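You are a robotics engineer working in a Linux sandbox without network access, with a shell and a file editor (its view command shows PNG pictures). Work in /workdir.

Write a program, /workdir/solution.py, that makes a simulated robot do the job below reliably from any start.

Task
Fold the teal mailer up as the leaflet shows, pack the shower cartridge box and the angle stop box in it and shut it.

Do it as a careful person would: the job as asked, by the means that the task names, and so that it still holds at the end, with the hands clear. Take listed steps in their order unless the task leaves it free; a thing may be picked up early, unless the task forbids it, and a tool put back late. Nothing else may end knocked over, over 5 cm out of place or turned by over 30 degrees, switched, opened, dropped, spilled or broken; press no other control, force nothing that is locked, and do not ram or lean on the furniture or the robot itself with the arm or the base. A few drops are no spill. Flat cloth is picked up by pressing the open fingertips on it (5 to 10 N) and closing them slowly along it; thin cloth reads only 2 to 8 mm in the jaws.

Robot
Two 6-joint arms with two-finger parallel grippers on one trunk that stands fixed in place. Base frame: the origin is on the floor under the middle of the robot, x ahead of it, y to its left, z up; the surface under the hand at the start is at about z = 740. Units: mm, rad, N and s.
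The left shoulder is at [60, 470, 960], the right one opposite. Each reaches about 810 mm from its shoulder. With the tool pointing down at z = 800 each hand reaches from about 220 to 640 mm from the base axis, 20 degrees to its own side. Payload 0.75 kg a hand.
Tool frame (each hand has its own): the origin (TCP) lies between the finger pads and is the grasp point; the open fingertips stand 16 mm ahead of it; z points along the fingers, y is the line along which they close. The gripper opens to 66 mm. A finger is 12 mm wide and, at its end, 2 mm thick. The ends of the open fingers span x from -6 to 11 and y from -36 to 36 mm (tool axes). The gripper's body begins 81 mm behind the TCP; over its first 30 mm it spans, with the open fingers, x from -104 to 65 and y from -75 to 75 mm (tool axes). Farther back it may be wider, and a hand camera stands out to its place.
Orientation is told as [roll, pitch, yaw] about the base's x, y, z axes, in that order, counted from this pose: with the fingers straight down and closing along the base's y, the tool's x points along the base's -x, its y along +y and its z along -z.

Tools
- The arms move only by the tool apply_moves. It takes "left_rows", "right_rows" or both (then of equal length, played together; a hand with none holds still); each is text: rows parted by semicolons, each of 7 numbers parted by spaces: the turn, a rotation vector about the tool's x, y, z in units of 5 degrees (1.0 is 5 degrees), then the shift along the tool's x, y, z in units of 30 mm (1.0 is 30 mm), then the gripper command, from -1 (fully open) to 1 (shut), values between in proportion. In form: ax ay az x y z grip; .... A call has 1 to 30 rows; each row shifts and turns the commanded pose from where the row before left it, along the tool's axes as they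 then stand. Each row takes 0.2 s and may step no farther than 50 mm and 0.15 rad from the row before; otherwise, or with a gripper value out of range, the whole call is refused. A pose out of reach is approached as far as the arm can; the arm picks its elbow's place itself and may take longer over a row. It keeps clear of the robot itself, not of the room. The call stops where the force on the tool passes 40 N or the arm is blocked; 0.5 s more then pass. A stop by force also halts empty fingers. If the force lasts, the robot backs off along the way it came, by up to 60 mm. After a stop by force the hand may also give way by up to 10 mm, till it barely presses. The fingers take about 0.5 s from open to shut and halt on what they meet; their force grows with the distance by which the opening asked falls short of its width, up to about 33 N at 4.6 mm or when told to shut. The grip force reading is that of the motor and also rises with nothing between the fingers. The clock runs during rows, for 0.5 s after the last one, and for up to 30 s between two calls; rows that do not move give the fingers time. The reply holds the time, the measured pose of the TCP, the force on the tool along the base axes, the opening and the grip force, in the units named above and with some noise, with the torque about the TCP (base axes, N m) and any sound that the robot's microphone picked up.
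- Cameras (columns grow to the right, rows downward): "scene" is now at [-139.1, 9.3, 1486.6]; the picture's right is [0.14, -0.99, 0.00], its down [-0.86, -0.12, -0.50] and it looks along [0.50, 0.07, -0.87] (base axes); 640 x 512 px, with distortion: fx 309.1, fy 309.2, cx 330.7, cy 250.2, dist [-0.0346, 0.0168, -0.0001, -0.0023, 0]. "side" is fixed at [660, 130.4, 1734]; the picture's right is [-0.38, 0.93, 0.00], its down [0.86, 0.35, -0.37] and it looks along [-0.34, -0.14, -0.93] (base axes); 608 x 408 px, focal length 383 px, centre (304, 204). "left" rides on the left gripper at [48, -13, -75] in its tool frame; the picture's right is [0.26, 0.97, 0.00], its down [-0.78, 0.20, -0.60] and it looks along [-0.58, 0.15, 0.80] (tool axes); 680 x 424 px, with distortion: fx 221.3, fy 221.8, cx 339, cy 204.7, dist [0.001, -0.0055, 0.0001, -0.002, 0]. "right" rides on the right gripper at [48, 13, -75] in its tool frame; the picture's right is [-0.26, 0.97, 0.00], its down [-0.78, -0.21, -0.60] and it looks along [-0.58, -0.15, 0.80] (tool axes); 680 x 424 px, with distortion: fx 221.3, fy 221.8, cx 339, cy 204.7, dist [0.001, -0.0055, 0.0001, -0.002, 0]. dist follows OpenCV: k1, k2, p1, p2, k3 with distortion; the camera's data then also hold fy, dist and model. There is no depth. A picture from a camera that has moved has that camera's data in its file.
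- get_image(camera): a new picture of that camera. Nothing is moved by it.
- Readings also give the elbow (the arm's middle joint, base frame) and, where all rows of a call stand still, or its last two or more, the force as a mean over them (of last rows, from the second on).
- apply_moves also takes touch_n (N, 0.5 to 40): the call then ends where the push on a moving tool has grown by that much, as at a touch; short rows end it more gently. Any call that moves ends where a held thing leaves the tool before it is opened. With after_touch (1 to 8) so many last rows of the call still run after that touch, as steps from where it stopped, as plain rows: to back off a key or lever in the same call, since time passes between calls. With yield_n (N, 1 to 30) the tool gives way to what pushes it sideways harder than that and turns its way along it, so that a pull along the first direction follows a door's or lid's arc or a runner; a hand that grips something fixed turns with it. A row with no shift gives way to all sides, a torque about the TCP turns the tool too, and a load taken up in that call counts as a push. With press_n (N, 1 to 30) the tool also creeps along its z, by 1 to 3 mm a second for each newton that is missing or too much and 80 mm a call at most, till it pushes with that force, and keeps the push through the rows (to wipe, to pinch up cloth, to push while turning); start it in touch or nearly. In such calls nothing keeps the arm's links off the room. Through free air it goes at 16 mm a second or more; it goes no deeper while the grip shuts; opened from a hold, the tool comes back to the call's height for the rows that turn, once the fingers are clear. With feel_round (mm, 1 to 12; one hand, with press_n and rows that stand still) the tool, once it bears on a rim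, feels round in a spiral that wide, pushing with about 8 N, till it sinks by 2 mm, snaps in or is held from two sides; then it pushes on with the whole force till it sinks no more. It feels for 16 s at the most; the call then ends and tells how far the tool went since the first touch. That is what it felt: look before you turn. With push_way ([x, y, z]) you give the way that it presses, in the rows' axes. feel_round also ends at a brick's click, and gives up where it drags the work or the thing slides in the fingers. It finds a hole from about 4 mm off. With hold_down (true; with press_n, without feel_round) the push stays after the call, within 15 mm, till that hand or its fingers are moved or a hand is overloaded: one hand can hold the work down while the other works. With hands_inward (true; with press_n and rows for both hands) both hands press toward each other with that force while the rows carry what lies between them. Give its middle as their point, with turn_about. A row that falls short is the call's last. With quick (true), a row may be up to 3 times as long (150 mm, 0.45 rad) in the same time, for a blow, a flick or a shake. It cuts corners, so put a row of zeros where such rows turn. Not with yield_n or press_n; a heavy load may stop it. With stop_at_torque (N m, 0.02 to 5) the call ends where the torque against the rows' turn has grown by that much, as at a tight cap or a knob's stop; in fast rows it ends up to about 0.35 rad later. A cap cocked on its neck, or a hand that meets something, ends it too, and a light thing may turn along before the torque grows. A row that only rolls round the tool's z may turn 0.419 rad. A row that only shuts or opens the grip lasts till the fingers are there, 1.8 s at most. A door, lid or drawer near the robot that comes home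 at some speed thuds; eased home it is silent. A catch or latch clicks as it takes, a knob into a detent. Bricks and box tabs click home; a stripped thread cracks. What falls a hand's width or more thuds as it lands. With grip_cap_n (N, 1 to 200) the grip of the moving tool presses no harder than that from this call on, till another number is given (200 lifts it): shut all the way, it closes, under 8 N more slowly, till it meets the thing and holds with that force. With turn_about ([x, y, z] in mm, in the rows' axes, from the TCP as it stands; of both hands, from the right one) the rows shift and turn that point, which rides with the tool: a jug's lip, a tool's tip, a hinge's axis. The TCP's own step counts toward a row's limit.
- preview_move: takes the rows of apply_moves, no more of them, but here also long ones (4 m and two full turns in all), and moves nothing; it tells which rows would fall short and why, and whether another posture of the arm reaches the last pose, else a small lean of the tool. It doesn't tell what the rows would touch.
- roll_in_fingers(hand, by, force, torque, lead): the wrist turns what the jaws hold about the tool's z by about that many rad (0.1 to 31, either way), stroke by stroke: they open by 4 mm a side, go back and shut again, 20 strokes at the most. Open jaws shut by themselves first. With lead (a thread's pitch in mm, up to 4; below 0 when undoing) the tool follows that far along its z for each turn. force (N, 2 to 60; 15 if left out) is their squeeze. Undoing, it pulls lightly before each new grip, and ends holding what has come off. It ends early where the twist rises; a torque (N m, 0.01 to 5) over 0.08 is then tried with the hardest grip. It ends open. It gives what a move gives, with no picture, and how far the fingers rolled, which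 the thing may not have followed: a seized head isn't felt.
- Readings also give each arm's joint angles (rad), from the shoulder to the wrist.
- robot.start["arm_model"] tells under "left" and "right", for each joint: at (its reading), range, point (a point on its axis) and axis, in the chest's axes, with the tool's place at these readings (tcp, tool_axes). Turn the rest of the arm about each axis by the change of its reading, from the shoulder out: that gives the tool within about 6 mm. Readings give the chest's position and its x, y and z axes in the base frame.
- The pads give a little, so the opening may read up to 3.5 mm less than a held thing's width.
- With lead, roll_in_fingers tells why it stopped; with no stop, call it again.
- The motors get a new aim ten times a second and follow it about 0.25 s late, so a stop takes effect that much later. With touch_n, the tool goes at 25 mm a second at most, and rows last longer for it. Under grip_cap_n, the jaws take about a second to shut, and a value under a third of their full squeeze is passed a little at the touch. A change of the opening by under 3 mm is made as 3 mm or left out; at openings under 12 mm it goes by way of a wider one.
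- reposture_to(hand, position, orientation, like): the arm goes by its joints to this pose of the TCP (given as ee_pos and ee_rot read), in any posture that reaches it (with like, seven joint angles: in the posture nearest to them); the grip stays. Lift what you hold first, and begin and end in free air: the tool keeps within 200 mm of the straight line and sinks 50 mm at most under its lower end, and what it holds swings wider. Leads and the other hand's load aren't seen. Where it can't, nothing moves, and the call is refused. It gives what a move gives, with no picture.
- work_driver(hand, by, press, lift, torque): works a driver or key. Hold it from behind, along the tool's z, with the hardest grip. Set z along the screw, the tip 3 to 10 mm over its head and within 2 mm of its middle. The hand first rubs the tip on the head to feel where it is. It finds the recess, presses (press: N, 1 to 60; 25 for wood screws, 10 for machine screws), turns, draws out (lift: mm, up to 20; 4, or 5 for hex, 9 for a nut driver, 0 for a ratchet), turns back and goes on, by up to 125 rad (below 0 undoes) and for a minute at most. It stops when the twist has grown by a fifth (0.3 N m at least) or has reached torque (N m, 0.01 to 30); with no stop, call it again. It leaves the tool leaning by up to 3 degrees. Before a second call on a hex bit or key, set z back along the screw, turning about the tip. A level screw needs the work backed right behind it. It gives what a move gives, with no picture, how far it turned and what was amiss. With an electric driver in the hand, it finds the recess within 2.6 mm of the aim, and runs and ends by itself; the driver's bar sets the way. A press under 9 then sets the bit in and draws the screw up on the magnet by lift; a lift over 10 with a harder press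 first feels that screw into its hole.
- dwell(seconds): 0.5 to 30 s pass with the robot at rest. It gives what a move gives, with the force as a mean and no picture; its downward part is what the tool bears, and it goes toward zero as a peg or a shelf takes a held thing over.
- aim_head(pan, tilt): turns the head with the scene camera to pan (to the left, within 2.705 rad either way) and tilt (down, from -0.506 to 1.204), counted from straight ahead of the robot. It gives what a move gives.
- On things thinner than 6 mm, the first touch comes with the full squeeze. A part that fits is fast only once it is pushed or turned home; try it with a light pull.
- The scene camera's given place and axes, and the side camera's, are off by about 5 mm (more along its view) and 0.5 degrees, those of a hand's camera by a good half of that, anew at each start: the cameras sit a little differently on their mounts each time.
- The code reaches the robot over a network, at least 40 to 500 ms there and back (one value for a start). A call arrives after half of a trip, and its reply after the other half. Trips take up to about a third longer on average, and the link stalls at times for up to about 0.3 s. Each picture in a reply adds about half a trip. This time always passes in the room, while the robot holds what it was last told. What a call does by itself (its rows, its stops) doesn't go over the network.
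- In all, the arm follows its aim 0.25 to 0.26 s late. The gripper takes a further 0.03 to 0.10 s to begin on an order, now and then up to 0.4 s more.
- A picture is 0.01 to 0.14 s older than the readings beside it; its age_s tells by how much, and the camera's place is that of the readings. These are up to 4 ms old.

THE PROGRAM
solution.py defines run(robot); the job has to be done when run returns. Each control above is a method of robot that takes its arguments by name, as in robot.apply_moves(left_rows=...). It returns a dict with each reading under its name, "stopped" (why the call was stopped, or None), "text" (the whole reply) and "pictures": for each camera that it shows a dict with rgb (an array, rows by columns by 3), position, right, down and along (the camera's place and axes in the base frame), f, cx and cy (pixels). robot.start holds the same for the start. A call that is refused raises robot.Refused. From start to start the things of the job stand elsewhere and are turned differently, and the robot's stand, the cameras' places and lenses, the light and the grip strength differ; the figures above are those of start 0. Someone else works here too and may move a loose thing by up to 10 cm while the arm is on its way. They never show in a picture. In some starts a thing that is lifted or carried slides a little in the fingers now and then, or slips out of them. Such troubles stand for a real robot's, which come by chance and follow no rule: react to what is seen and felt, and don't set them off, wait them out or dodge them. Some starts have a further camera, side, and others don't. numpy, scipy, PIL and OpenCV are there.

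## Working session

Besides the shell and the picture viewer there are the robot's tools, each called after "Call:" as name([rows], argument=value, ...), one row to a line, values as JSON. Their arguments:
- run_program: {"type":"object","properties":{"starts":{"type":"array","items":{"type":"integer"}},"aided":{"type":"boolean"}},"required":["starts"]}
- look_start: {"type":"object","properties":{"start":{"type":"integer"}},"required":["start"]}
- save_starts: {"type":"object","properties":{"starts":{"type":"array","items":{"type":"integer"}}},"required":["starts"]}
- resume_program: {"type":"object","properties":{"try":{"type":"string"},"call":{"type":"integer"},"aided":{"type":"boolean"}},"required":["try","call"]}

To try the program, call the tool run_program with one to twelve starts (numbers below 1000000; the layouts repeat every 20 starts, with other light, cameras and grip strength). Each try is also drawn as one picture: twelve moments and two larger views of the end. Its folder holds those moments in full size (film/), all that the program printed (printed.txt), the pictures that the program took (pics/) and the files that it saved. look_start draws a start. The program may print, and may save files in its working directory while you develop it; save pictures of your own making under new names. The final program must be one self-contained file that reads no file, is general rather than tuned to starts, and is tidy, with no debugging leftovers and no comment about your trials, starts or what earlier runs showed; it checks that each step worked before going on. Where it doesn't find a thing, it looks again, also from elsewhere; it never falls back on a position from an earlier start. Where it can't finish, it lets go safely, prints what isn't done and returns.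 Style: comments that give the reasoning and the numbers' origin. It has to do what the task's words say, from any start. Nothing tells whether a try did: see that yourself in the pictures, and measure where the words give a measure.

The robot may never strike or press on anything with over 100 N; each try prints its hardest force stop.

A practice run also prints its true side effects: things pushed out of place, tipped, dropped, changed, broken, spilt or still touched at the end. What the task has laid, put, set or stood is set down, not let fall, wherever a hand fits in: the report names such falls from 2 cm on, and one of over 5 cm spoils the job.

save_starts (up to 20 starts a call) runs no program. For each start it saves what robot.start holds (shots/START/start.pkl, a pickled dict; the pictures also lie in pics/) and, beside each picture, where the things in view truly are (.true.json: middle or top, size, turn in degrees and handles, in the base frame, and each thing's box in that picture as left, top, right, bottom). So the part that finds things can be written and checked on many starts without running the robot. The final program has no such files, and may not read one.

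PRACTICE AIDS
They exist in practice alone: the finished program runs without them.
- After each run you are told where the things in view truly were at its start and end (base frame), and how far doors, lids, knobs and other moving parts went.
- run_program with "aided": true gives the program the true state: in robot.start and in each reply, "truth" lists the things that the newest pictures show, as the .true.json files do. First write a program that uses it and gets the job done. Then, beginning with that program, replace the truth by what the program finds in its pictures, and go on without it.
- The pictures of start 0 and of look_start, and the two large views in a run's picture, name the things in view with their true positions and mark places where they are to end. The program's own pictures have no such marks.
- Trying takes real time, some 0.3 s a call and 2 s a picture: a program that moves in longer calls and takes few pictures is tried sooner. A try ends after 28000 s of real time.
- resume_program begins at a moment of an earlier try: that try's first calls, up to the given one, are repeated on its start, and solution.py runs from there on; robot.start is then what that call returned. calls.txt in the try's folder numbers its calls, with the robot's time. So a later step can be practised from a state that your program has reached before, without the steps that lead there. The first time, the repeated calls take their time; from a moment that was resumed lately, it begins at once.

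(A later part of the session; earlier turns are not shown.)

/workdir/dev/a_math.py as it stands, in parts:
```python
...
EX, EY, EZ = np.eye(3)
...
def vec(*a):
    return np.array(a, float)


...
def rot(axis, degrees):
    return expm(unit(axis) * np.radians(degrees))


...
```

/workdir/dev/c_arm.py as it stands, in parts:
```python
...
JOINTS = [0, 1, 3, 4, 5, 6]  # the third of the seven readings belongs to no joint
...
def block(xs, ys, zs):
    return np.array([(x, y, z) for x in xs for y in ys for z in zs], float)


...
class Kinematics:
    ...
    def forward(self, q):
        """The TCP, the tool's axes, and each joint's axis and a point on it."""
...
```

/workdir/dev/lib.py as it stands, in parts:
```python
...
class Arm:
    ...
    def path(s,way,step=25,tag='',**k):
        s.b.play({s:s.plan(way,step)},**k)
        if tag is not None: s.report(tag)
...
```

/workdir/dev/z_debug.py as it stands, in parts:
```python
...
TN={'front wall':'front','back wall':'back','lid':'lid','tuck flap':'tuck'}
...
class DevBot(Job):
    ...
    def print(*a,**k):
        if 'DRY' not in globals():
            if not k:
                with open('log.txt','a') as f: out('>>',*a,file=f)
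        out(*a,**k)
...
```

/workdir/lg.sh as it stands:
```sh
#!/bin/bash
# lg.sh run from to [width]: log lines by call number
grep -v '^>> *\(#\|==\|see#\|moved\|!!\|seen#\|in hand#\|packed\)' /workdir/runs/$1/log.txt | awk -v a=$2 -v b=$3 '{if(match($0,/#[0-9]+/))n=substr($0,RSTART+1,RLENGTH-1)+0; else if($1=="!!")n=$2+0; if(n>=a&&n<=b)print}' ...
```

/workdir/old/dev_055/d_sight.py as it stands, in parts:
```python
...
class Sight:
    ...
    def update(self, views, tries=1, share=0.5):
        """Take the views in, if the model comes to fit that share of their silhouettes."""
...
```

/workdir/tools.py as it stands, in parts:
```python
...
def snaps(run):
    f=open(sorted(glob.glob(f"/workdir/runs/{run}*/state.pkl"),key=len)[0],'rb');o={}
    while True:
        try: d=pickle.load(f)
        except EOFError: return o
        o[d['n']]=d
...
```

```bash
cd /workdir && for d in runs/057_*; do grep -v '^>>' $d/log.txt | grep 'moved' | awk -v d=$d '$2<100 || $2==395{print substr(d,15),$0}' | sed 's/\.0//g; s/  */ /g' | grep -v 'moved \(8[3-9]\|9[0-9]\) teal' ; done; grep -h 'in hand#' runs/057_*/log.txt | grep -v '^>>' | sed 's/  */ /g' | awk '{t=$NF; split(t,a,"/"); print a[2]}' | sort -n | uniq -c | tr '\n' ';'; grep -h '^>>' runs/057_*/log.txt | grep -v '^>> *\(#\|==\|see#\|moved\|!!\|seen#\|in hand#\|packed\|END\)' | cut -c1-120 | sed 's/\[.*//' | sort | uniq -c
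```

```text
204 moved 82 angle stop box [488, -375, 769] [491, -377, 756] -179 -179
208 moved 70 teal mailer [367, -33, 742] [360, 3, 742] -109 -90
208 moved 395 angle stop box [354, -42, 771] [356, -43, 759] 179 -180
211 moved 63 shower cartridge box [493, 335, 770] [494, 335, 757] 0 0
213 moved 66 angle stop box [576, -293, 756] [561, -306, 756] 42 40
213 moved 67 angle stop box [561, -306, 756] [508, -350, 756] 40 36
216 moved 73 teal mailer [424, -81, 741] [419, -19, 741] 118 118
     10 0;      6 1;      1 8;      1 10;      2 11;      1 13;      7 17;     13 18;      1 19;      2 >> TROUBLE folding the tuck flap did not work 
      1 >> TROUBLE leading the tuck flap in did not work 
      2 >> TROUBLE lifting the back wall did not work 
      1 >> TROUBLE pressing the lid shut did not work 
      1 >> TROUBLE raising the left outer wall did not work 
      4 >> TROUBLE rolling the right inner wall in did not work 
      6 >> folding the tuck flap: the right hand cannot reach 
      3 >> lifting the back wall: the left hand cannot reach 
      3 >> lifting the back wall: the right hand cannot reach 
      1 >> raising the left outer wall: a hand met something on its way
```

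```bash
cd /workdir && cat dry.py; cat dryall.sh; cat replay.py
```

```text
"""dry.py START [-v]: runs solution.py on an ideal robot; reports reach and clearances"""
import sys,os,io,contextlib,traceback,base64
sys.path.insert(0,'/workdir')
from tools import *
os.makedirs('/tmp/dry',exist_ok=True);os.chdir('/workdir')
sn=int(sys.argv[1]);st=start(sn);st['truth']=list(truth(sn).values())
G={'DRY':True};exec(compile(open('solution.py').read(),'solution.py','exec'),G);os.chdir('/tmp/dry')
if os.path.exists('state.pkl'): os.remove('state.pkl')
from scipy.spatial.transform import Rotation as Rot
R0=np.diag([-1.,1,-1])
def hull(w):
    o=[]
    for s in(-1,1):
        for z,r in((12,3),(2,5),(-12,8),(-28,11),(-46,14),(-66,16)): o.append((3,s*(w/2+r),z,r))
    for y in(-57,-28,0,28,57): o.append((0,y,-98,20))
    o+=[(-45,0,-112,22),(-80,0,-112,26),(35,0,-88,14),(48,0,-80,18),(0,0,-130,32),(0,0,-165,30),(0,0,-200,34)]
    return np.array(o,float)
def paneldist(c,R,t,poly):
    q=(c-t)@R;P=np.array(poly,np.float32)
    d=np.array([-cv2.pointPolygonTest(P,(float(a),float(b)),True) for a,b in q[:,:2]]).clip(0)
    return np.hypot(d,(np.abs(q[:,2]-1.5)-1.5).clip(0))
def find(self,views,least,anywhere=False):
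    if anywhere: m=self.bot.T['teal mailer'];self.expect_place(m['centre'],m['yaw'],1,1)
    return True
def bfind(self,view):
    self.misfit=0
    if self.p is None: t=truth(sn)[self.name];self.p,self.R=np.array(t['centre']),G['rot'](G['EZ'],t['yaw'])
    return True
G['Sight'].find=find;G['Sight'].view=lambda s,c:s.bot.picture(c);G['Sight'].calibrate=lambda s,c:True
G['Box'].find=bfind;G['Box'].find_held=lambda *a:True;G['Box'].lies_within=lambda s,v,sp:np.linalg.norm(s.p-sp.mean(0))<70
_sd=G['Job'].set_down
def sd(s,arm,spot):
    b=arm.load;_sd(s,arm,spot);b.p=spot+b.size[2]/2*G['EZ'];b.R=G['frame'](G['EZ'],arm.R[:,1])
G['Job'].set_down=sd
LOW=np.full((80,120),200.)
def stamp(p,R,w):
    F=[(G['FINGER']+G['EY']*w/2)*G['vec'](1,k,1) for k in(1,-1)]
    for b in F+G['BODY']:
        c=p+b@R.T
        if c[:,2].min()<790:
            c=(c[:,None,None]+(c[None,:,None]-c[:,None,None])*np.linspace(0,1,14)[:,None]).reshape(-1,3)
            np.minimum.at(LOW,((c[:,0]/10).astype(int).clip(0,79),(c[:,1]/10+60).astype(int).clip(0,119)),c[:,2]-740)
class Mock:
    class Refused(Exception): pass
    def __init__(s):
        s.start=st;s.r={k:v for k,v in st.items() if k not in('pictures','truth')};s.a={};s.n=0;d=None
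        if 'SNAP' in G:
            d=pickle.loads(base64.b64decode(G['SNAP']));s.r=dict(d['bot']['reading']);s.start=s.r;s.n=d['n']
        for i,h in enumerate(('left','right')):
            s.a[h]=dict(p=np.array(s.r[h+'_ee_pos']),R=Rot.from_euler('xyz',s.r[h+'_ee_rot']).as_matrix()@R0,w=s.r[h+'_opening'],k=G['Kinematics'](st,h),q=np.array(s.r[h+'_joint angles'])[G['JOINTS']])
            if d: s.a[h].update(p=d['parts'][i]['sent'][0],R=d['parts'][i]['sent'][1])
            s.a[h]['qm']=s.a[h]['q'].copy()
    def apply_moves(s,**k):
        s.n+=1
        rows={h:[list(map(float,r.split())) for r in k[h+'_rows'].split(';')] for h in s.a if h+'_rows' in k}
        n=len(next(iter(rows.values())));worst={};PR,Pt,_,_=s.bot.sight.panels()
        flying=any(f.name=='fly' for f in traceback.extract_stack()) and not s.bot.S.get('held')
        def note(k,v): worst[k]=min(worst.get(k,1e9),v)
        for i in range(n):
            C={}
            for h,a in s.a.items():
                arm=s.bot.arm(h)
                if h in rows:
                    r=np.array(rows[h][i])
                    if np.linalg.norm(r[:3])*np.radians(5)>.15 or np.linalg.norm(r[3:6])*30>50: print('REFUSED',s.n,r,file=sys.stderr)
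                    a['p']=a['p']+a['R']@r[3:6]*30;a['R']=a['R']@G['expm'](np.radians(r[:3]*5));a['w']=max(33*(1-r[6]),s.bot.S.get('w',0))
                    q,e=a['k'].inverse(a['p'],a['R'],a['q'])
                    a['q']=q;q=q-arm.lag[:,0];a['qm']=np.clip(a['qm'],q-arm.lag[:,1],q+arm.lag[:,1])
                    if i==n-1 and arm.force.any(): a['qm']=arm.q.copy()
                a['m']=a['k'].forward(a['qm'])[:2]
                p,R,_,pt=a['k'].forward(a['qm']+arm.offsets);H=hull(a['w'])
                low=min((p+R@[0,y*a['w']/2,16])[2] for y in(-1,1));p=p+[0,0,max(0,740-low)]
                c=p+H[:,:3]@R.T
                link=np.array([pt[2]+(pt[4]-pt[2])*t for t in np.linspace(0,.9,7)])
                C[h]=(np.r_[c,link],np.r_[H[:,3],[35]*7])
                if h in rows:
                    if '-m' in sys.argv and not any(f.name in('pick','put_in','put_aside') for f in traceback.extract_stack()): stamp(p,R,a['w'])
                    c,r=C[h];big=r>15
                    note(h+' table',(c[big,2]-r[big]-740).min()+6)
                    note(h+' deck',(np.hypot(np.maximum(c[:,0]-172,0),np.maximum(c[:,2]-835,0))-r).min())
                    note(h+' leaflet',(600+np.maximum(c[:,2]-740,0)*.3-c[:,0]-r).min())
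                    note(h+' wrist',abs(np.degrees(a['q'][4])))
                    for nm,Q,t in zip(G['PANELS'],PR,Pt): note(h+' '+nm,(paneldist(c[big],Q,t,G['PANELS'][nm][3])-r[big]).min()+6)
                    if flying:
                        for nm,Q,t in zip(G['PANELS'],PR,Pt): note(h+' finger in flight '+nm,(paneldist(c[~big],Q,t,G['PANELS'][nm][3])-r[~big]).min()+13)
            note('hands',(np.linalg.norm(C['left'][0][:,None]-C['right'][0],axis=2)-C['left'][1][:,None]-C['right'][1]).min())
        bad={k:int(v) for k,v in worst.items() if v<12}
        if bad: print('   ** CLOSE',s.n,[f.name+':%d'%f.lineno for f in traceback.extract_stack() if f.filename=='solution.py' and f.name not in('run','call','play','fly','follow','go')][-2:],bad,file=sys.stderr)
        s.r=dict(s.r,text='',stopped=None)
        for h,a in s.a.items():
            q=np.zeros(7);q[G['JOINTS']]=a['qm']
            s.r.update({h+'_ee_pos':a['m'][0],h+'_ee_rot':Rot.from_matrix(a['m'][1]@R0).as_euler('xyz'),h+'_opening':a['w'],h+'_joint angles':q})
        return s.r
    def dwell(s,**k): s.n+=1;return s.r
    def aim_head(s,**k): s.n+=1;return s.r
    def get_image(s,camera): s.n+=1;return dict(pictures={camera:st['pictures'].get(camera)})
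out=io.StringIO()
try:
    with contextlib.redirect_stdout(out if '-v' not in sys.argv else sys.stdout): G['run'](Mock())
    print('dry ok',[l[:150] for l in out.getvalue().split('\n') if l.startswith(('TROUBLE','END')) or 'cannot' in l or 'whip' in l or 'clearly' in l])
except Exception: print(out.getvalue()[-400:]);print(traceback.format_exc()[-900:])
if '-m' in sys.argv: np.save('/tmp/low%d.npy'%sn,LOW)
#!/bin/bash
cd /workdir; printf '%s\n' "$@" | OMP_NUM_THREADS=1 xargs -P 2 -I{} sh -c 'python3 dry.py {} -m > /tmp/dry_{}.txt 2>&1'
for r in "$@"; do echo "--- $r"; grep -E "deck|leaflet|hands|table|wrist|dry ok|Error|REFUSED|line" /tmp/dry_$r.txt | cut -c1-200; done
"""replay.py RUN [from to]: run the present vision code over a recorded run"""
import sys,glob,pickle,time,os,re
import numpy as np,cv2
sys.path.insert(0,'/workdir')
from tools import snaps
G={}
exec(''.join(open(f).read() for f in sorted(glob.glob('/workdir/dev/[a-z]_*.py'))),G)
globals().update({k:v for k,v in G.items() if not k.startswith('__') and k!='run'})
def lv(f):
    d=pickle.load(open(f,'rb'));d['rgb']=cv2.imdecode(d['rgb'],1);return d
def exact(T):
    """mailer pose from all the fresh pivots and flat centres"""
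    m=T['teal mailer'];return np.r_[m['centre'][:2],m['yaw']]
class Replay(Job):
    def __init__(s,run):
        s.dir=sorted(glob.glob(f'/workdir/runs/{run}*'),key=len)[0];s.snaps=snaps(run);d=s.snaps[min(s.snaps)]
        s.files={int(f.split('/')[-1][1:4]):f for f in glob.glob(s.dir+'/v*.pkl')}
        st=pickle.load(open('/workdir/shots/%d/start.pkl'%(int(run.split('start')[1])%20),'rb'))
        s.robot=None;s.reading=st;s.arms=s.left,s.right=Arm(s,'left'),Arm(s,'right');s.sight=Sight(s);s.sight.mounts=d['parts'][2]['mounts']
        for a,v in zip(s.arms,d['parts']): a.kin.__dict__.update(v['kin'])
        s.out=[];s.draw=False;s.quiet=False
    def cam(s,n): return s.files[n].split('_')[-1][:-4] if n in s.files else None
    def picture(s,camera):
        s.n+=1;assert s.cam(s.n)==camera,(s.n,camera);s.reading=s.snaps[s.n-1]['bot']['reading'];d=lv(s.files[s.n]);s.T=d['T'];return d
    def truth(s): return {TN[k[12:]]:(t['now'],s.n-t['n']) for k,t in s.T.items() if k[12:] in TN}
    def debug_fit(s,views,x,hits,share):
        t=s.truth();o='';d=np.zeros(3)
        if 'teal mailer' in s.T: d=x[30:33]-exact(s.T);d[2]=wrap(d[2]);o='d(%.1f %.1f %.1f)'%tuple(d)
        o+=''.join(f' {short(k)}={x[32+INDEX[k]]:.0f}/{v:.0f}'+('?' if age>12 else '') for k,(v,age) in t.items() if abs(x[32+INDEX[k]]-v)>2.5)
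        s.out.append(dict(n=s.n,d=d,share=share,err={k:(x[32+INDEX[k]]-v,v) for k,(v,age) in t.items() if age<12},k=len(views)))
        s.line=f"#{s.n} {''.join(v.camera[0] for v in views)} {hits} {share:.2f} {o}"
        if s.draw:
            for v in views:
                off,J,_,uv,_=s.sight.match(v,x,3);im=v.rgb.copy();im[v.usable<.5]//=2;im=cv2.resize(im,None,fx=2,fy=2,interpolation=cv2.INTER_CUBIC)
                for p,e in zip(uv,off): cv2.circle(im,tuple(np.round(p*2+.5).astype(int)),1,(255,255,0) if abs(e)<1.5 else (255,0,0),-1)
                cv2.imwrite('/workdir/pics/o%03d_%s.jpg'%(s.n,v.camera),im[::-1,::-1,::-1] if v.camera!='scene' else im[...,::-1])
    def groups(s):
        ns=sorted(s.files);first=[n for n in ns[1:] if s.cam(n)=='scene'][0]
        yield 'find',ns[0]
        for n in ns[1:]:
            if n<first: yield 'cal',n
            elif (s.cam(n),s.cam(n+1),s.cam(n+2))==('scene','left','right'): yield 'survey',n
    def step(s,kind,n):
        s.n=n-1;S=s.sight
        if kind=='find': return S.find([S.view('scene')],True)
        if kind=='cal': return S.calibrate(s.cam(n))
        d=s.snaps[n-1]['parts'][2]
        if d['P'][30,30]>100: S.expect_place(d['x'][30:32],d['x'][32],12,6)
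        for k,i in INDEX.items():
            if i and d['P'][32+i,32+i]>2: S.expect(k,d['x'][32+i],d['P'][32+i,32+i]**.5)
        S.loosen();ok=S.find([S.view(c) for c in('scene','left','right')])
        for e in END.values():
            if all(S.angle(k+e)>78 for k in('outer','inner')) and 'outer'+e not in S.fast:
                S.settle({k+e:89.5 for k in('outer','rim','inner','front ear','back ear')})
                if len(S.fast)>5: S.settle(dict(front=89.5,back=89.5))
        return ok
if __name__=='__main__':
    b=Replay(sys.argv[1]);lo,hi=map(int,sys.argv[2:4]) if len(sys.argv)>3 else (0,9999)
    for kind,n in b.groups():
        if n>hi: break
        b.draw=len(sys.argv)>3 and n>=lo;t=time.time();ok=b.step(kind,n)
        if n>=lo and (kind!='cal' or not ok or os.environ.get('CAL')): print(b.line,'' if ok else 'REFUSED','%.1fs'%(time.time()-t))
```

```bash
cd /workdir && grep -v '^>>' runs/057_start213/log.txt | sed -n '28,62p' | sed 's/  */ /g; s/\[ /[/g; s/ \]/]/g' | cut -c1-170; sed -n '64,69p' runs/057_start213/calls.txt | cut -c1-150
```

```text
 moved 66 angle stop box [576.0, -293.0, 756.0] [561.0, -306.0, 756.0] 42.0 40.0
 moved 67 angle stop box [561.0, -306.0, 756.0] [508.0, -350.0, 756.0] 40.0 36.0
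 seen#70 angle fit 0.47 d[-7.7 -6.3 0.] yaw -0.4 tilt 0/0
 seen#74 angle fit 0.32 d[-7.3 -5.3 0.] yaw -1.7 tilt 0/0
#76 gripped r[-287.5 308.9 9.9] e[2.5 -0. -3.2] F[-1 0 3] w43.5 
#77 carried r[-287. 308.5 32.4] e[3.5 0.5 -4.8] F[1 0 -4] w43.5 
#78 carried r[-293.9 328.4 33.3] e[0.3 -0.6 -0.7] F[0 -1 0] w43.5 
#79 carried r[-292.5 328.3 31.8] e[1.7 -0.7 -2.3] F[1 0 0] w43.5 
 in hand#80 angle fit 0.36 d[-7.8 -4.5 -1.7] yaw -0.7 tilt 2/0
#83 carried r[-294.1 327.6 26.1] e[0.5 -1.2 0.2] F[1 0 0] w43.5 
#84 carried r[-293.2 328.5 17.1] e[1.5 -0.3 -0.3] F[1 1 1] w43.5 
#85 let go r[-293.7 327.9 13.2] e[-0.4 -1.6 -0.5] F[-1 0 1] w52.4 
== #88 putting the angle stop box aside: M=(390 57 741 y153 t0)
 see#92 slr 415 0.98 d(-1.4 -4.4 -0.9)
 moved 97 teal mailer [391.0, 58.0, 742.0] [404.0, 7.0, 742.0] 153.0 152.0
#97 drag [10.5 -52.8 0.] 0 r[-38.8 94.7 1.7] e[0.5 1.4 -1.3] F[0 -5 2] M=(404 7 742 y152 t0)
 see#102 slr 479 0.98 d(-1.7 -4.7 -0.7)
== #102 placing the blank: M=(404 7 742 y152 M=(404 7 742 y152 t0)
 moved 107 teal mailer [404.0, 7.0, 742.0] [359.0, 7.0, 742.0] 152.0 -177.0
#108 drag [-2.7 -2.9 0.] 50 l[98.3 -22. 3.6] e[-1.9 -1.7 0.6] F[-4 -2 4] r[-148.8 157. 0.9] e[-0. 2.1 -2.1] F[3 6 5] M=(352 2 742 y-171 t0)
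 see#113 slr 446 0.98 d(-1.4 -4.3 -0.5)
== #113 placing the blank: M=(351 2 y-171 M=(351 2 742 y-171 t0)
#120 drag [21.7 6.8 0.] 50 l[6.6 -119.2 3.7] e[-0.2 0.2 0.7] F[-5 2 1] r[16.7 146.2 1.4] e[2. -3.2 -1.6] F[7 2 8] M=(343 -8 742 y-124 t0)
 see#125 slr 424 0.98 d(-1.7 -4.2 -0.3)
== #125 placing the blank: M=(343 -8 y-124 M=(343 -8 742 y-124 t0)
 moved 132 teal mailer [344.0, -9.0, 742.0] [356.0, 4.0, 742.0] -124.0 -93.0
#132 drag [19.5 37.6 0.] 34 l[-169.5 -104.8 3.5] e[-5.8 2.2 0.5] F[-3 4 4] r[121.3 113.2 1.4] e[0.6 -1. -1.6] F[7 -4 6] M=(356 4 742 y-93 t0)
 see#137 slr 539 0.99 d(-1.9 -3.8 -0.5)
== #137 placing the blank: M=(356 4 y-93 M=(356 4 742 y-93 t0)
#150 pinch w55.3/56.6 F16 | 10:front=10 M=(354 4 741 y-93 t0) w-1 20:front=0 M=(354 4 742 y-93 t0) w-12 
 see#156 slr 523 0.99 d(-1.1 -3.7 -0.4)
== #156 lifting the front wall: M=(354 M=(354 4 742 y-93 t0)
#169 pinch w55.7/56.6 F14 | 10:front=10 M=(353 4 741 y-93 t0) w-1 20:front=0 M=(352 4 742 y-93 t0) w-11 
 see#175 slr 526 0.99 d(-1.5 -3.5 -0.5)
== #175 lifting the front wall: M=(352 M=(352 4 742 y-93 t0)
64 134.1 s get_image
65 140.9 s apply_moves
66 142.1 s apply_moves
67 142.9 s apply_moves
68 143.8 s apply_moves
69 144.6 s apply_moves
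```

```bash
cd /workdir && for d in runs/057_*; do echo "${d:14} $(grep -v '^>>' $d/log.txt | grep 'pinch w' | sed 's/M=([^)]*)//g; s/front=//g; s/[a-z]*=-\?[0-9]* *//g; s/  */ /g; s/pinch //' | grep 'w5[4-7].[0-9]/5[5-6]' | cut -c1-90 | tr '\n' '\n')"; done; grep -c . /dev/null; grep -h '^== .*lifting the edge' runs/057_*/log.txt | sed 's/.*side://; s/(.*//' | tr '\n' ';'
```

```text
200 #131 w57.2/56.6 F19 | 10:10 w1 20:20 w0 30:7 w-7 40: w-12 
#153 w57.2/55.4 F19 | 18:18 w2 28:30 w1 39:39 w-3 49:41 w-5 60:51 w-4 21 
201 #130 w56.1/56.6 F17 | 10:10 w-0 20:20 w-1 30:28 w-5 40:8 w-13 
#149 w56.6/55.3 F18 | 18:19 w1 29:30 w1 39:34 w-6 50:43 w-5 60:53 w-4 22 
202 #110 w55.1/56.5 F18 | 11:10 w-1 20:0 w-12 
#130 w56.4/56.4 F16 | 11:10 w-0 21:1 w-7 30: w-11 
#148 w55.6/56.3 F16 | 12:10 w-1 21:20 w-1 31:29 w-1 40:12 w-10 
203 #135 w56.2/56.5 F16 | 10:10 w-0 20:20 w-0 30:8 w-13 
#154 w55.8/55.1 F15 | 19:19 w1 29:29 w0 40:39 w-2 50:46 w-5 60:55 w-4 24 
204 #132 w56.1/56.5 F19 | 11:10 w-0 20:20 w-1 30:30 w-1 40:40 w-2 15 
207 #177 w55.7/56.5 F16 | 10:10 w-1 20:0 w-12 
#193 w55.7/56.5 F16 | 11:10 w-1 20:0 w-10 
#212 w57.5/56.5 F17 | 10:10 w1 20:20 w1 30:5 w-11 
#232 w56.8/55.8 F18 | 16:16 w1 27:26 w-6 38:35 w-6 49:45 w-6 60:55 w-5 23 
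208 #87 w54.2/56.6 F17 | 10:10 w-2 20:20 w-2 30:28 w-5 40:8 w-13 
#109 w54.2/55.4 F17 | 18:18 w-1 29:28 w-1 39:38 w-4 50:46 w-5 60:56 w-5 26 
210 #134 w55.5/56.5 F17 | 11:10 w-1 20:0 w-8 30: w-12 
#154 w56.4/56.4 F16 | 11:10 w-0 21:19 w-0 30:3 w-11 
#177 w55.8/56.1 F15 | 13:12 w-1 23:22 w-0 32:31 w-1 41:37 w-6 51:45 w-6 60:54 w-5 24 
211 #124 w56.9/56.6 F15 | 10:10 w0 20:20 w-0 30:4 w-10 
#146 w57.0/56.0 F16 | 14:14 w1 23:23 w1 32:33 w0 41:39 w-5 51:46 w-6 60:55 w-5 24 
213 #150 w55.3/56.6 F16 | 10:10 w-1 20:0 w-12 
#169 w55.7/56.6 F14 | 10:10 w-1 20:0 w-11 
#189 w54.9/56.6 F16 | 10:10 w-2 20:19 w-2 30:8 w-11 
#227 w54.9/55.0 F16 | 19:20 w-0 30:30 w-0 40:38 w-4 50:46 w-5 60:56 w-5 25 
214 #153 w56.5/56.6 F19 | 10:10 w-0 20:20 w-0 30:30 w-1 40:36 w-7 15 
216 #149 w56.8/56.6 F17 | 10:10 w-0 20:20 w-0 30:7 w-13 
#168 w57.2/55.6 F15 | 17:18 w1 28:28 w1 39:38 w-5 49:46 w-6 60:55 w-5 23 
0
 ir=8 fer=86 ; ir=10 front=76 ; il=12 fel=89 ; front=77 ir=12 ; fel=88 il=10 ; ir=9 front=79 ; ir=11 front=78 fel=87 ; ir=11 front=78 ; il=10 ; ir=9 ; il=10 ; ir=10 front=76 fel=91 ; il=11 fel=90 ; front=77 ir=11 ; ir=9 fer=89 ; il=4 ; il=12 ol=1 ;
```

```bash
cd /workdir && cp -r dev old/dev_057
for d in runs/057_*; do echo -n "${d:14} "; grep -v '^>>' $d/log.txt | grep 'ears held\|on ears' | head -5 | grep -o 'back=[0-9]*\|front=[0-9]*' | tr '\n' ' '; grep -v '^>>' $d/log.txt | grep -m1 'roll \[90\. ' | sed 's/  */ /g; s/\[ /[/g' | grep -o 'F\[[^]]*\]' | head -1; echo; done | grep -v '^$'; grep -h 'see#[0-9]* s ' runs/057_*/log.txt | grep -v '>>' | awk '{print $3}' | sort -n | tr '\n' ' '; echo; grep -h 'see#[0-9]* [lr] ' runs/057_*/log.txt | grep -v '>>'| awk '{print $3}' | sort -n | head -5 | tr '\n' ' '; echo;  grep -h 'see#[0-9]* slr ' runs/057_*/log.txt | grep -v '>>'| awk '$4>0.55{print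 $3}' | sort -n | head -12 | tr '\n' ' '
cat > /tmp/clr.py <<'E'
import sys,glob,pickle,numpy as np
sys.path.insert(0,'/workdir')
from tools import snaps
G={};exec(''.join(open(f).read() for f in sorted(glob.glob('/workdir/dev/[a-z]_*.py'))),G);globals().update({k:v for k,v in G.items() if not k.startswith('__')})
d=snaps('057_start207')[379];a=d['parts'][1];k=Kinematics.__new__(Kinematics);k.__dict__.update(a['kin'])
q=np.array(d['bot']['reading']['right_joint angles'])[JOINTS];p,R=k.forward(q+a['offsets'])[:2]
T=d['bot']['T'];m=T['teal mailer'];c=vec(*m['centre'][:2],740)+vec(0,-3.4,0)*-1;A=rot(EZ,m['yaw']).T
print('camera bracket corners (mailer frame)');print(np.round((p+block((65,),(-25,25),(-140,-65))@R.T-c)@A.T))
print({TN[k[12:]]:t['now'] for k,t in T.items() if k[12:] in TN and TN[k[12:]] in('back','lid','wing right')})
E
python3 /tmp/clr.py
```

```text
200 front=72 front=78 back=76 front=84 back=82 front=90 back=88 front=93 back=93 F[6 -2 1]
201 
202 front=78 back=76 front=84 back=82 front=89 back=87 front=93 back=92 F[4 -4 2]
203 back=71 front=79 back=75 front=83 back=82 front=86 back=87 front=90 back=93 F[29 -11 16]
204 back=73 front=79 back=77 front=81 back=84 front=86 back=88 front=89 back=92 front=92 F[27 -9 15]
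207 front=78 back=75 front=81 back=80 front=84 back=87 front=88 back=93 front=93 F[27 -11 16]
208 back=70 front=79 back=76 front=83 back=82 front=85 back=87 front=88 back=92 front=91 F[6 -4 2]
210 
211 back=66 back=71 front=76 back=79 back=86 front=80 back=90 front=83 F[5 -2 3]
213 back=76 front=80 back=82 front=85 back=89 front=90 back=93 front=93 F[24 -7 14]
214 back=70 front=79 back=76 front=82 back=82 front=85 back=86 front=89 back=93 front=93 F[27 -10 15]
216 back=68 front=74 back=73 back=81 front=76 back=87 front=79 back=93 F[23 -7 10]
156 172 188 210 215 245 249 253 255 255 255 258 
32 49 49 56 58 
65 66 66 70 234 236 238 243 248 248 305 305 camera bracket corners (mailer frame)
[[180.  42. 228.]
 [158.  41. 157.]
 [228.  43. 214.]
 [205.  42. 142.]]
{'wing right': 1.8, 'lid': -0.1, 'back': 92.7}
```

```bash
cd /workdir && ./lg.sh 057_start216 394 437 210 | head -24; ./lg.sh 057_start213 405 420 210 | head -12
```

```text
 see#394 slr 520 0.92 d(-0.7 5.4 0.5) ir=89/96 rr=89/83 il=9/12
== #394 lifting the edge of the left side: il=12 ol=1 (385 36 741 y-106 t0)
!! 405 apply_moves stopped in row 2 (left hand): the force on the tool passed its limit a 
#405 under l[-210.6 -2.1 24.5] e[0. 0. 0.] F[0 -3 5] M=(386 36 741 y-106 t0)
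!! 406 apply_moves stopped in row 3 (left hand): the force on the tool passed its limit a 
#406 side 30 l[-208.9 5. 25.2] e[0. 0. 0.] F[1 -2 6] r[44.7 -24.3 3.2] e[0. 0. 0.] F[2 0 0] 
#407 side 63 l[-120.3 -13.3 68.4] e[-0.9 -3.3 -13.6] F[0 0 -3] r[44.6 -24.3 3.3] e[-0.1 -0. 0.1] F[-1 0 0] 
#408 side 97 l[-73.1 -13.3 67.3] e[-2.7 -3.3 -15.7] F[-1 -4 1] r[44.6 -24.3 3.3] e[-0.1 -0. 0.1] F[0 0 1] 
#411 side wl=20
 see#416 slr 513 0.92 d(-1.7 5.1 0.5) ir=89/96 rr=89/83
== #416 raising the left outer wall: wl=20 (386 36 741 y-106 t0)
!! 429 apply_moves stopped in row 1 (left hand): the force on the tool passed its limit a 
>> raising the left outer wall: a hand met something on its way
 moved 431 shower cartridge box [508.0, 324.0, 757.0] [508.0, 354.0, 757.0] -177.0 -178.0
 see#437 slr 520 0.93 d(-1.4 5.1 -0.4) ir=89/96 rr=89/83
== #437 raising the left outer wall: ol=0 (384 30 741 y-105 t0)
 moved 448 shower cartridge box [510.0, 355.0, 757.0] [500.0, 339.0, 758.0] -179.0 162.0
#409 pinch w56.0/57.9 F20 | 9:ol=0 rl=5 il=4 M=(349 12 742 y-100 t0) w-2 18:rl=9 il=10 w-2 27:rl=13 il=15 w-2 36:rl=2 il=32 fel=90 M=(350 11 742 y-100 t0) w-10 rl=0 il=11 M=(351 5 741 y-100 t0)
 see#413 slr 529 0.83 d(-1.1 -2.9 -0.4) tuck=4/-0 bel=80/77 il=8/11 rr=89/79 ir=89/100 fel=94/90
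== #413 lifting the edge of the left side: il=11 fel=90 (351 5 741 y-100 t0)
```

```bash
cd /workdir && for d in runs/057_*; do grep -v '^>>' $d/log.txt | grep '^!!' | grep -v 'left the tool' | grep -v 'apply_moves  *heard: click$' | cut -c1-150 | awk -v d=${d:14} '{print d,$0}'; done | head -30; grep -h '^!!' runs/057_*/log.txt | grep -c 'left the tool'; grep -h -A1 '^!!.*left the tool' runs/057_*/log.txt | grep '^#' | awk '{print $2}' | sort | uniq -c
```

```text
204 !! 301 apply_moves stopped in row 4 (right hand): the force on the tool passed its limit  
204 !! 308 apply_moves stopped in row 3 (right hand): the force on the tool passed its limit  
204 !! 309 apply_moves stopped in row 3 (right hand): the force on the tool passed its limit  
204 !! 310 apply_moves stopped in row 3 (right hand): the force on the tool passed its limit  
204 !! 311 apply_moves stopped in row 3 (right hand): the force on the tool passed its limit  
207 !! 138 apply_moves  right hand out of reach, approached as far as the arm can: row 4 (row 4: the arm would meet the robot's body; short by 6.0 mm and 
213 !! 200 apply_moves  right hand out of reach, approached as far as the arm can: row 4 (row 4: the arm would meet the robot's body; short by 5.0 mm and 
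216 !! 315 apply_moves stopped in row 4 (right hand): the force on the tool passed its limit  
216 !! 319 apply_moves stopped in row 3 (right hand): the force on the tool passed its limit  
216 !! 320 apply_moves stopped in row 3 (right hand): the force on the tool passed its limit  
216 !! 405 apply_moves stopped in row 2 (left hand): the force on the tool passed its limit a 
216 !! 406 apply_moves stopped in row 3 (left hand): the force on the tool passed its limit a 
216 !! 429 apply_moves stopped in row 1 (left hand): the force on the tool passed its limit a 
4
```

```bash
cd /workdir && grep -h '^!! 138' runs/057_start207/log.txt | head -1; ./lg.sh 057_start207 128 162 180 | head -14; ./lg.sh 057_start213 195 212 200 | head; python3 - <<'E'
import sys;sys.path.insert(0,'/workdir')
from tools import *
for r,n in(('057_start207',138),('057_start213',200)):
    S=snaps(r);k=min(m for m in S if m>=n);print(r,k,sorted(m for m in S if abs(m-n)<8))
E
sed -n '136,139p' runs/057_start207/calls.txt | cut -c1-200
```

```text
!! 138 apply_moves  right hand out of reach, approached as far as the arm can: row 4 (row 4: the arm would meet the robot's body; short by 6.0 mm and 0.017 rad)
 see#132 slr 454 1.00 d(-0.9 2.3 -0.2)
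== #132 placing the blank: M=(367 -96 y-39 M=(367 -96 742 y-39 t0)
 moved 137 teal mailer [367.0, -96.0, 741.0] [368.0, -68.0, 742.0] -39.0 -68.0
!! 138 apply_moves right hand out of reach, approached as far as the arm can: row 4 (row 4: the arm would meet the robot's body; short by 6.0 mm and 0.017 rad)
#138 drag [-16.5 18.8 0.] -50 l[-69.8 156.5 2.6] e[0. 0. 0.] F[-7 -2 7] r[-53.5 -114.2 2.6] e[0. 0. 0.] F[1 -2 0] M=(374 -68 742 y-69 t0)
 see#143 slr 77 0.13 d(-36.1 22.0 -15.3) bel=14/0 ber=12/0 ol=26/0 tuck=39/-0 front=89/-0
 see#143 slr 529 0.98 d(-0.2 2.1 -0.2)
== #143 placing the blank: M=(375 -66 y-69 M=(375 -66 742 y-69 t0)
 moved 148 teal mailer [376.0, -66.0, 742.0] [360.0, -15.0, 741.0] -69.0 -69.0
#148 drag [-18.9 47.9 0.] 0 r[-58.6 46. 3.5] e[1.1 1.7 0.5] F[7 -5 10] M=(360 -15 741 y-69 t0)
 see#154 slr 521 0.99 d(-0.7 2.0 -0.5)
== #154 placing the blank: M=(360 -14 741 M=(360 -14 741 y-69 t0)
 moved 159 teal mailer [360.0, -14.0, 742.0] [358.0, -1.0, 742.0] -69.0 -89.0
#159 drag [-3.5 -3.8 0.] -20 l[-181.5 71.8 2.7] e[-1.3 1.4 -0.3] F[-3 -4 4] r[146.5 -77.3 3.5] e[-3.2 -3.2 0.5] F[0 4 0] M=(358 -1 742 y-89 t0)
 see#195 slr 537 0.99 d(-1.5 -3.7 -0.5)
== #195 lifting the front wall: front=8 (351 5 742 y-93 t0)
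!! 200 apply_moves right hand out of reach, approached as far as the arm can: row 4 (row 4: the arm would meet the robot's body; short by 5.0 mm and 0.017 rad)
#206 pinch w53.6/55.3 F14 | 18:front=18 M=(350 5 741 y-93 t0) w-2 29:front=28 w-2 39:front=10 M=(350 5 742 y-92 t0) w-12 M=(352 4 742 y-91 t0)
 see#212 slr 530 0.99 d(-1.8 -3.7 -0.8)
== #212 lifting the front wall: front=10 (352 4 742 y-91 t0)
057_start207 138 [131, 132, 138, 140, 141, 142, 143]
057_start213 206 [193, 194, 195, 206]
136 302.9 s apply_moves
137 309.6 s apply_moves
138 311.1 s apply_moves
139 313.1 s apply_moves
```

```bash
cd /workdir && ./lg.sh 057_start213 566 582 200; ./lg.sh 057_start208 446 460 200; ./lg.sh 057_start211 488 503 200
```

```text
#569 steady r[94. -5. 48.4] e[4. -0. -5.6] F[0 2 14] w55.9 rr=94 ir=85
#574 gripped l[-61.8 60.6 177.4] e[0.2 0.4 -1.2] F[-2 -6 1] w1.7 tuck=-6 lid=-2 M=(336 -1 742 y-96 t0)
 moved 575 teal mailer [336.0, -1.0, 742.0] [351.0, -3.0, 742.0] -96.0 -97.0
 moved 575 shower cartridge box [346.0, 27.0, 760.0] [361.0, 25.0, 760.0] 84.0 83.0
 moved 575 angle stop box [330.0, -45.0, 759.0] [344.0, -47.0, 759.0] 175.0 173.0
#575 twist 26 l[-60.6 43.8 175.6] e[1.4 -1.8 -1.] F[1 4 -5] w1.9 tuck=14 lid=7 back=90 M=(351 -3 742 y-97 t0)
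 moved 576 teal mailer [351.0, -3.0, 742.0] [363.0, -5.0, 743.0] -97.0 -97.0
 moved 576 shower cartridge box [361.0, 25.0, 760.0] [373.0, 24.0, 762.0] 83.0 83.0
 moved 576 angle stop box [344.0, -47.0, 759.0] [356.0, -48.0, 760.0] 173.0 174.0
#576 twist 62 l[-61. 33.1 166.2] e[1. -0.2 0.6] F[0 2 1] w1.9 tuck=44 lid=11 M=(363 -5 743 y-97 t2)
#577 twist 98 l[-59.7 30.4 150.3] e[2.3 0.7 0.8] F[-3 -4 3] w1.9 tuck=81 M=(364 -6 742 y-97 t1)
#579 back l[-63.1 39.8 169.6] e[-1.1 3.8 0.1] F[1 0 0] w1.7 tuck=42 lid=5 M=(358 -2 742 y-96 t1)
#580 free lid=1 back=91 M=(357 -2 741 y-96 t0)
#450 gripped l[-61.7 57.3 178.6] e[0.3 -0.1 -0.3] F[0 -3 0] w1.9 or=89 rr=94 ir=85 lid=-2 tuck=0
#451 twist 31 l[-61.3 42. 176.3] e[0.7 -1.8 0.6] F[1 2 0] w1.9 or=90 lid=0 tuck=27 M=(355 -1 742 y-91 t0)
#452 twist 64 l[-61.2 31.3 165.8] e[0.8 -1.5 1.] F[0 -1 3] w1.9 lid=1 tuck=60
#453 twist 98 l[-61.7 29.8 151.] e[0.3 0. 1.5] F[-6 -5 6] w1.9 or=89 tuck=94 M=(356 -1 742 y-92 t0)
#455 back l[-61. 37.4 169.2] e[1. 1.4 -0.3] F[0 -1 0] w1.9 or=90 lid=0 tuck=50 M=(357 -2 741 y-92 t0)
#456 free M=(357 -2 742 y-92 t0)
#489 steady r[88.9 -3.9 54.7] e[-1.1 1.1 0.7] F[-2 2 17] w56.0 lid=-2
#495 gripped l[-61.7 59.1 179.6] e[0.3 0.9 0.9] F[2 5 0] w1.8 
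#496 twist 25 l[-60.2 42.4 178.3] e[1.8 -0.8 1.5] F[0 2 0] w1.9 lid=1 tuck=21 M=(354 -1 742 y-96 t0)
#497 twist 61 l[-59.3 27.7 166.8] e[2.7 -2.9 1.4] F[-1 -1 2] w1.9 lid=2 tuck=57 M=(355 -2 742 y-96 t0)
#498 twist 98 l[-59.5 24.1 148.5] e[2.5 -3.1 -0.4] F[-3 -5 3] w1.9 tuck=94
#500 back l[-59.4 31. 169.4] e[2.6 -2.1 0.4] F[2 -1 0] w1.8 lid=1 tuck=50 M=(356 -2 741 y-96 t0)
#501 free M=(356 -2 742 y-96 t0)
```

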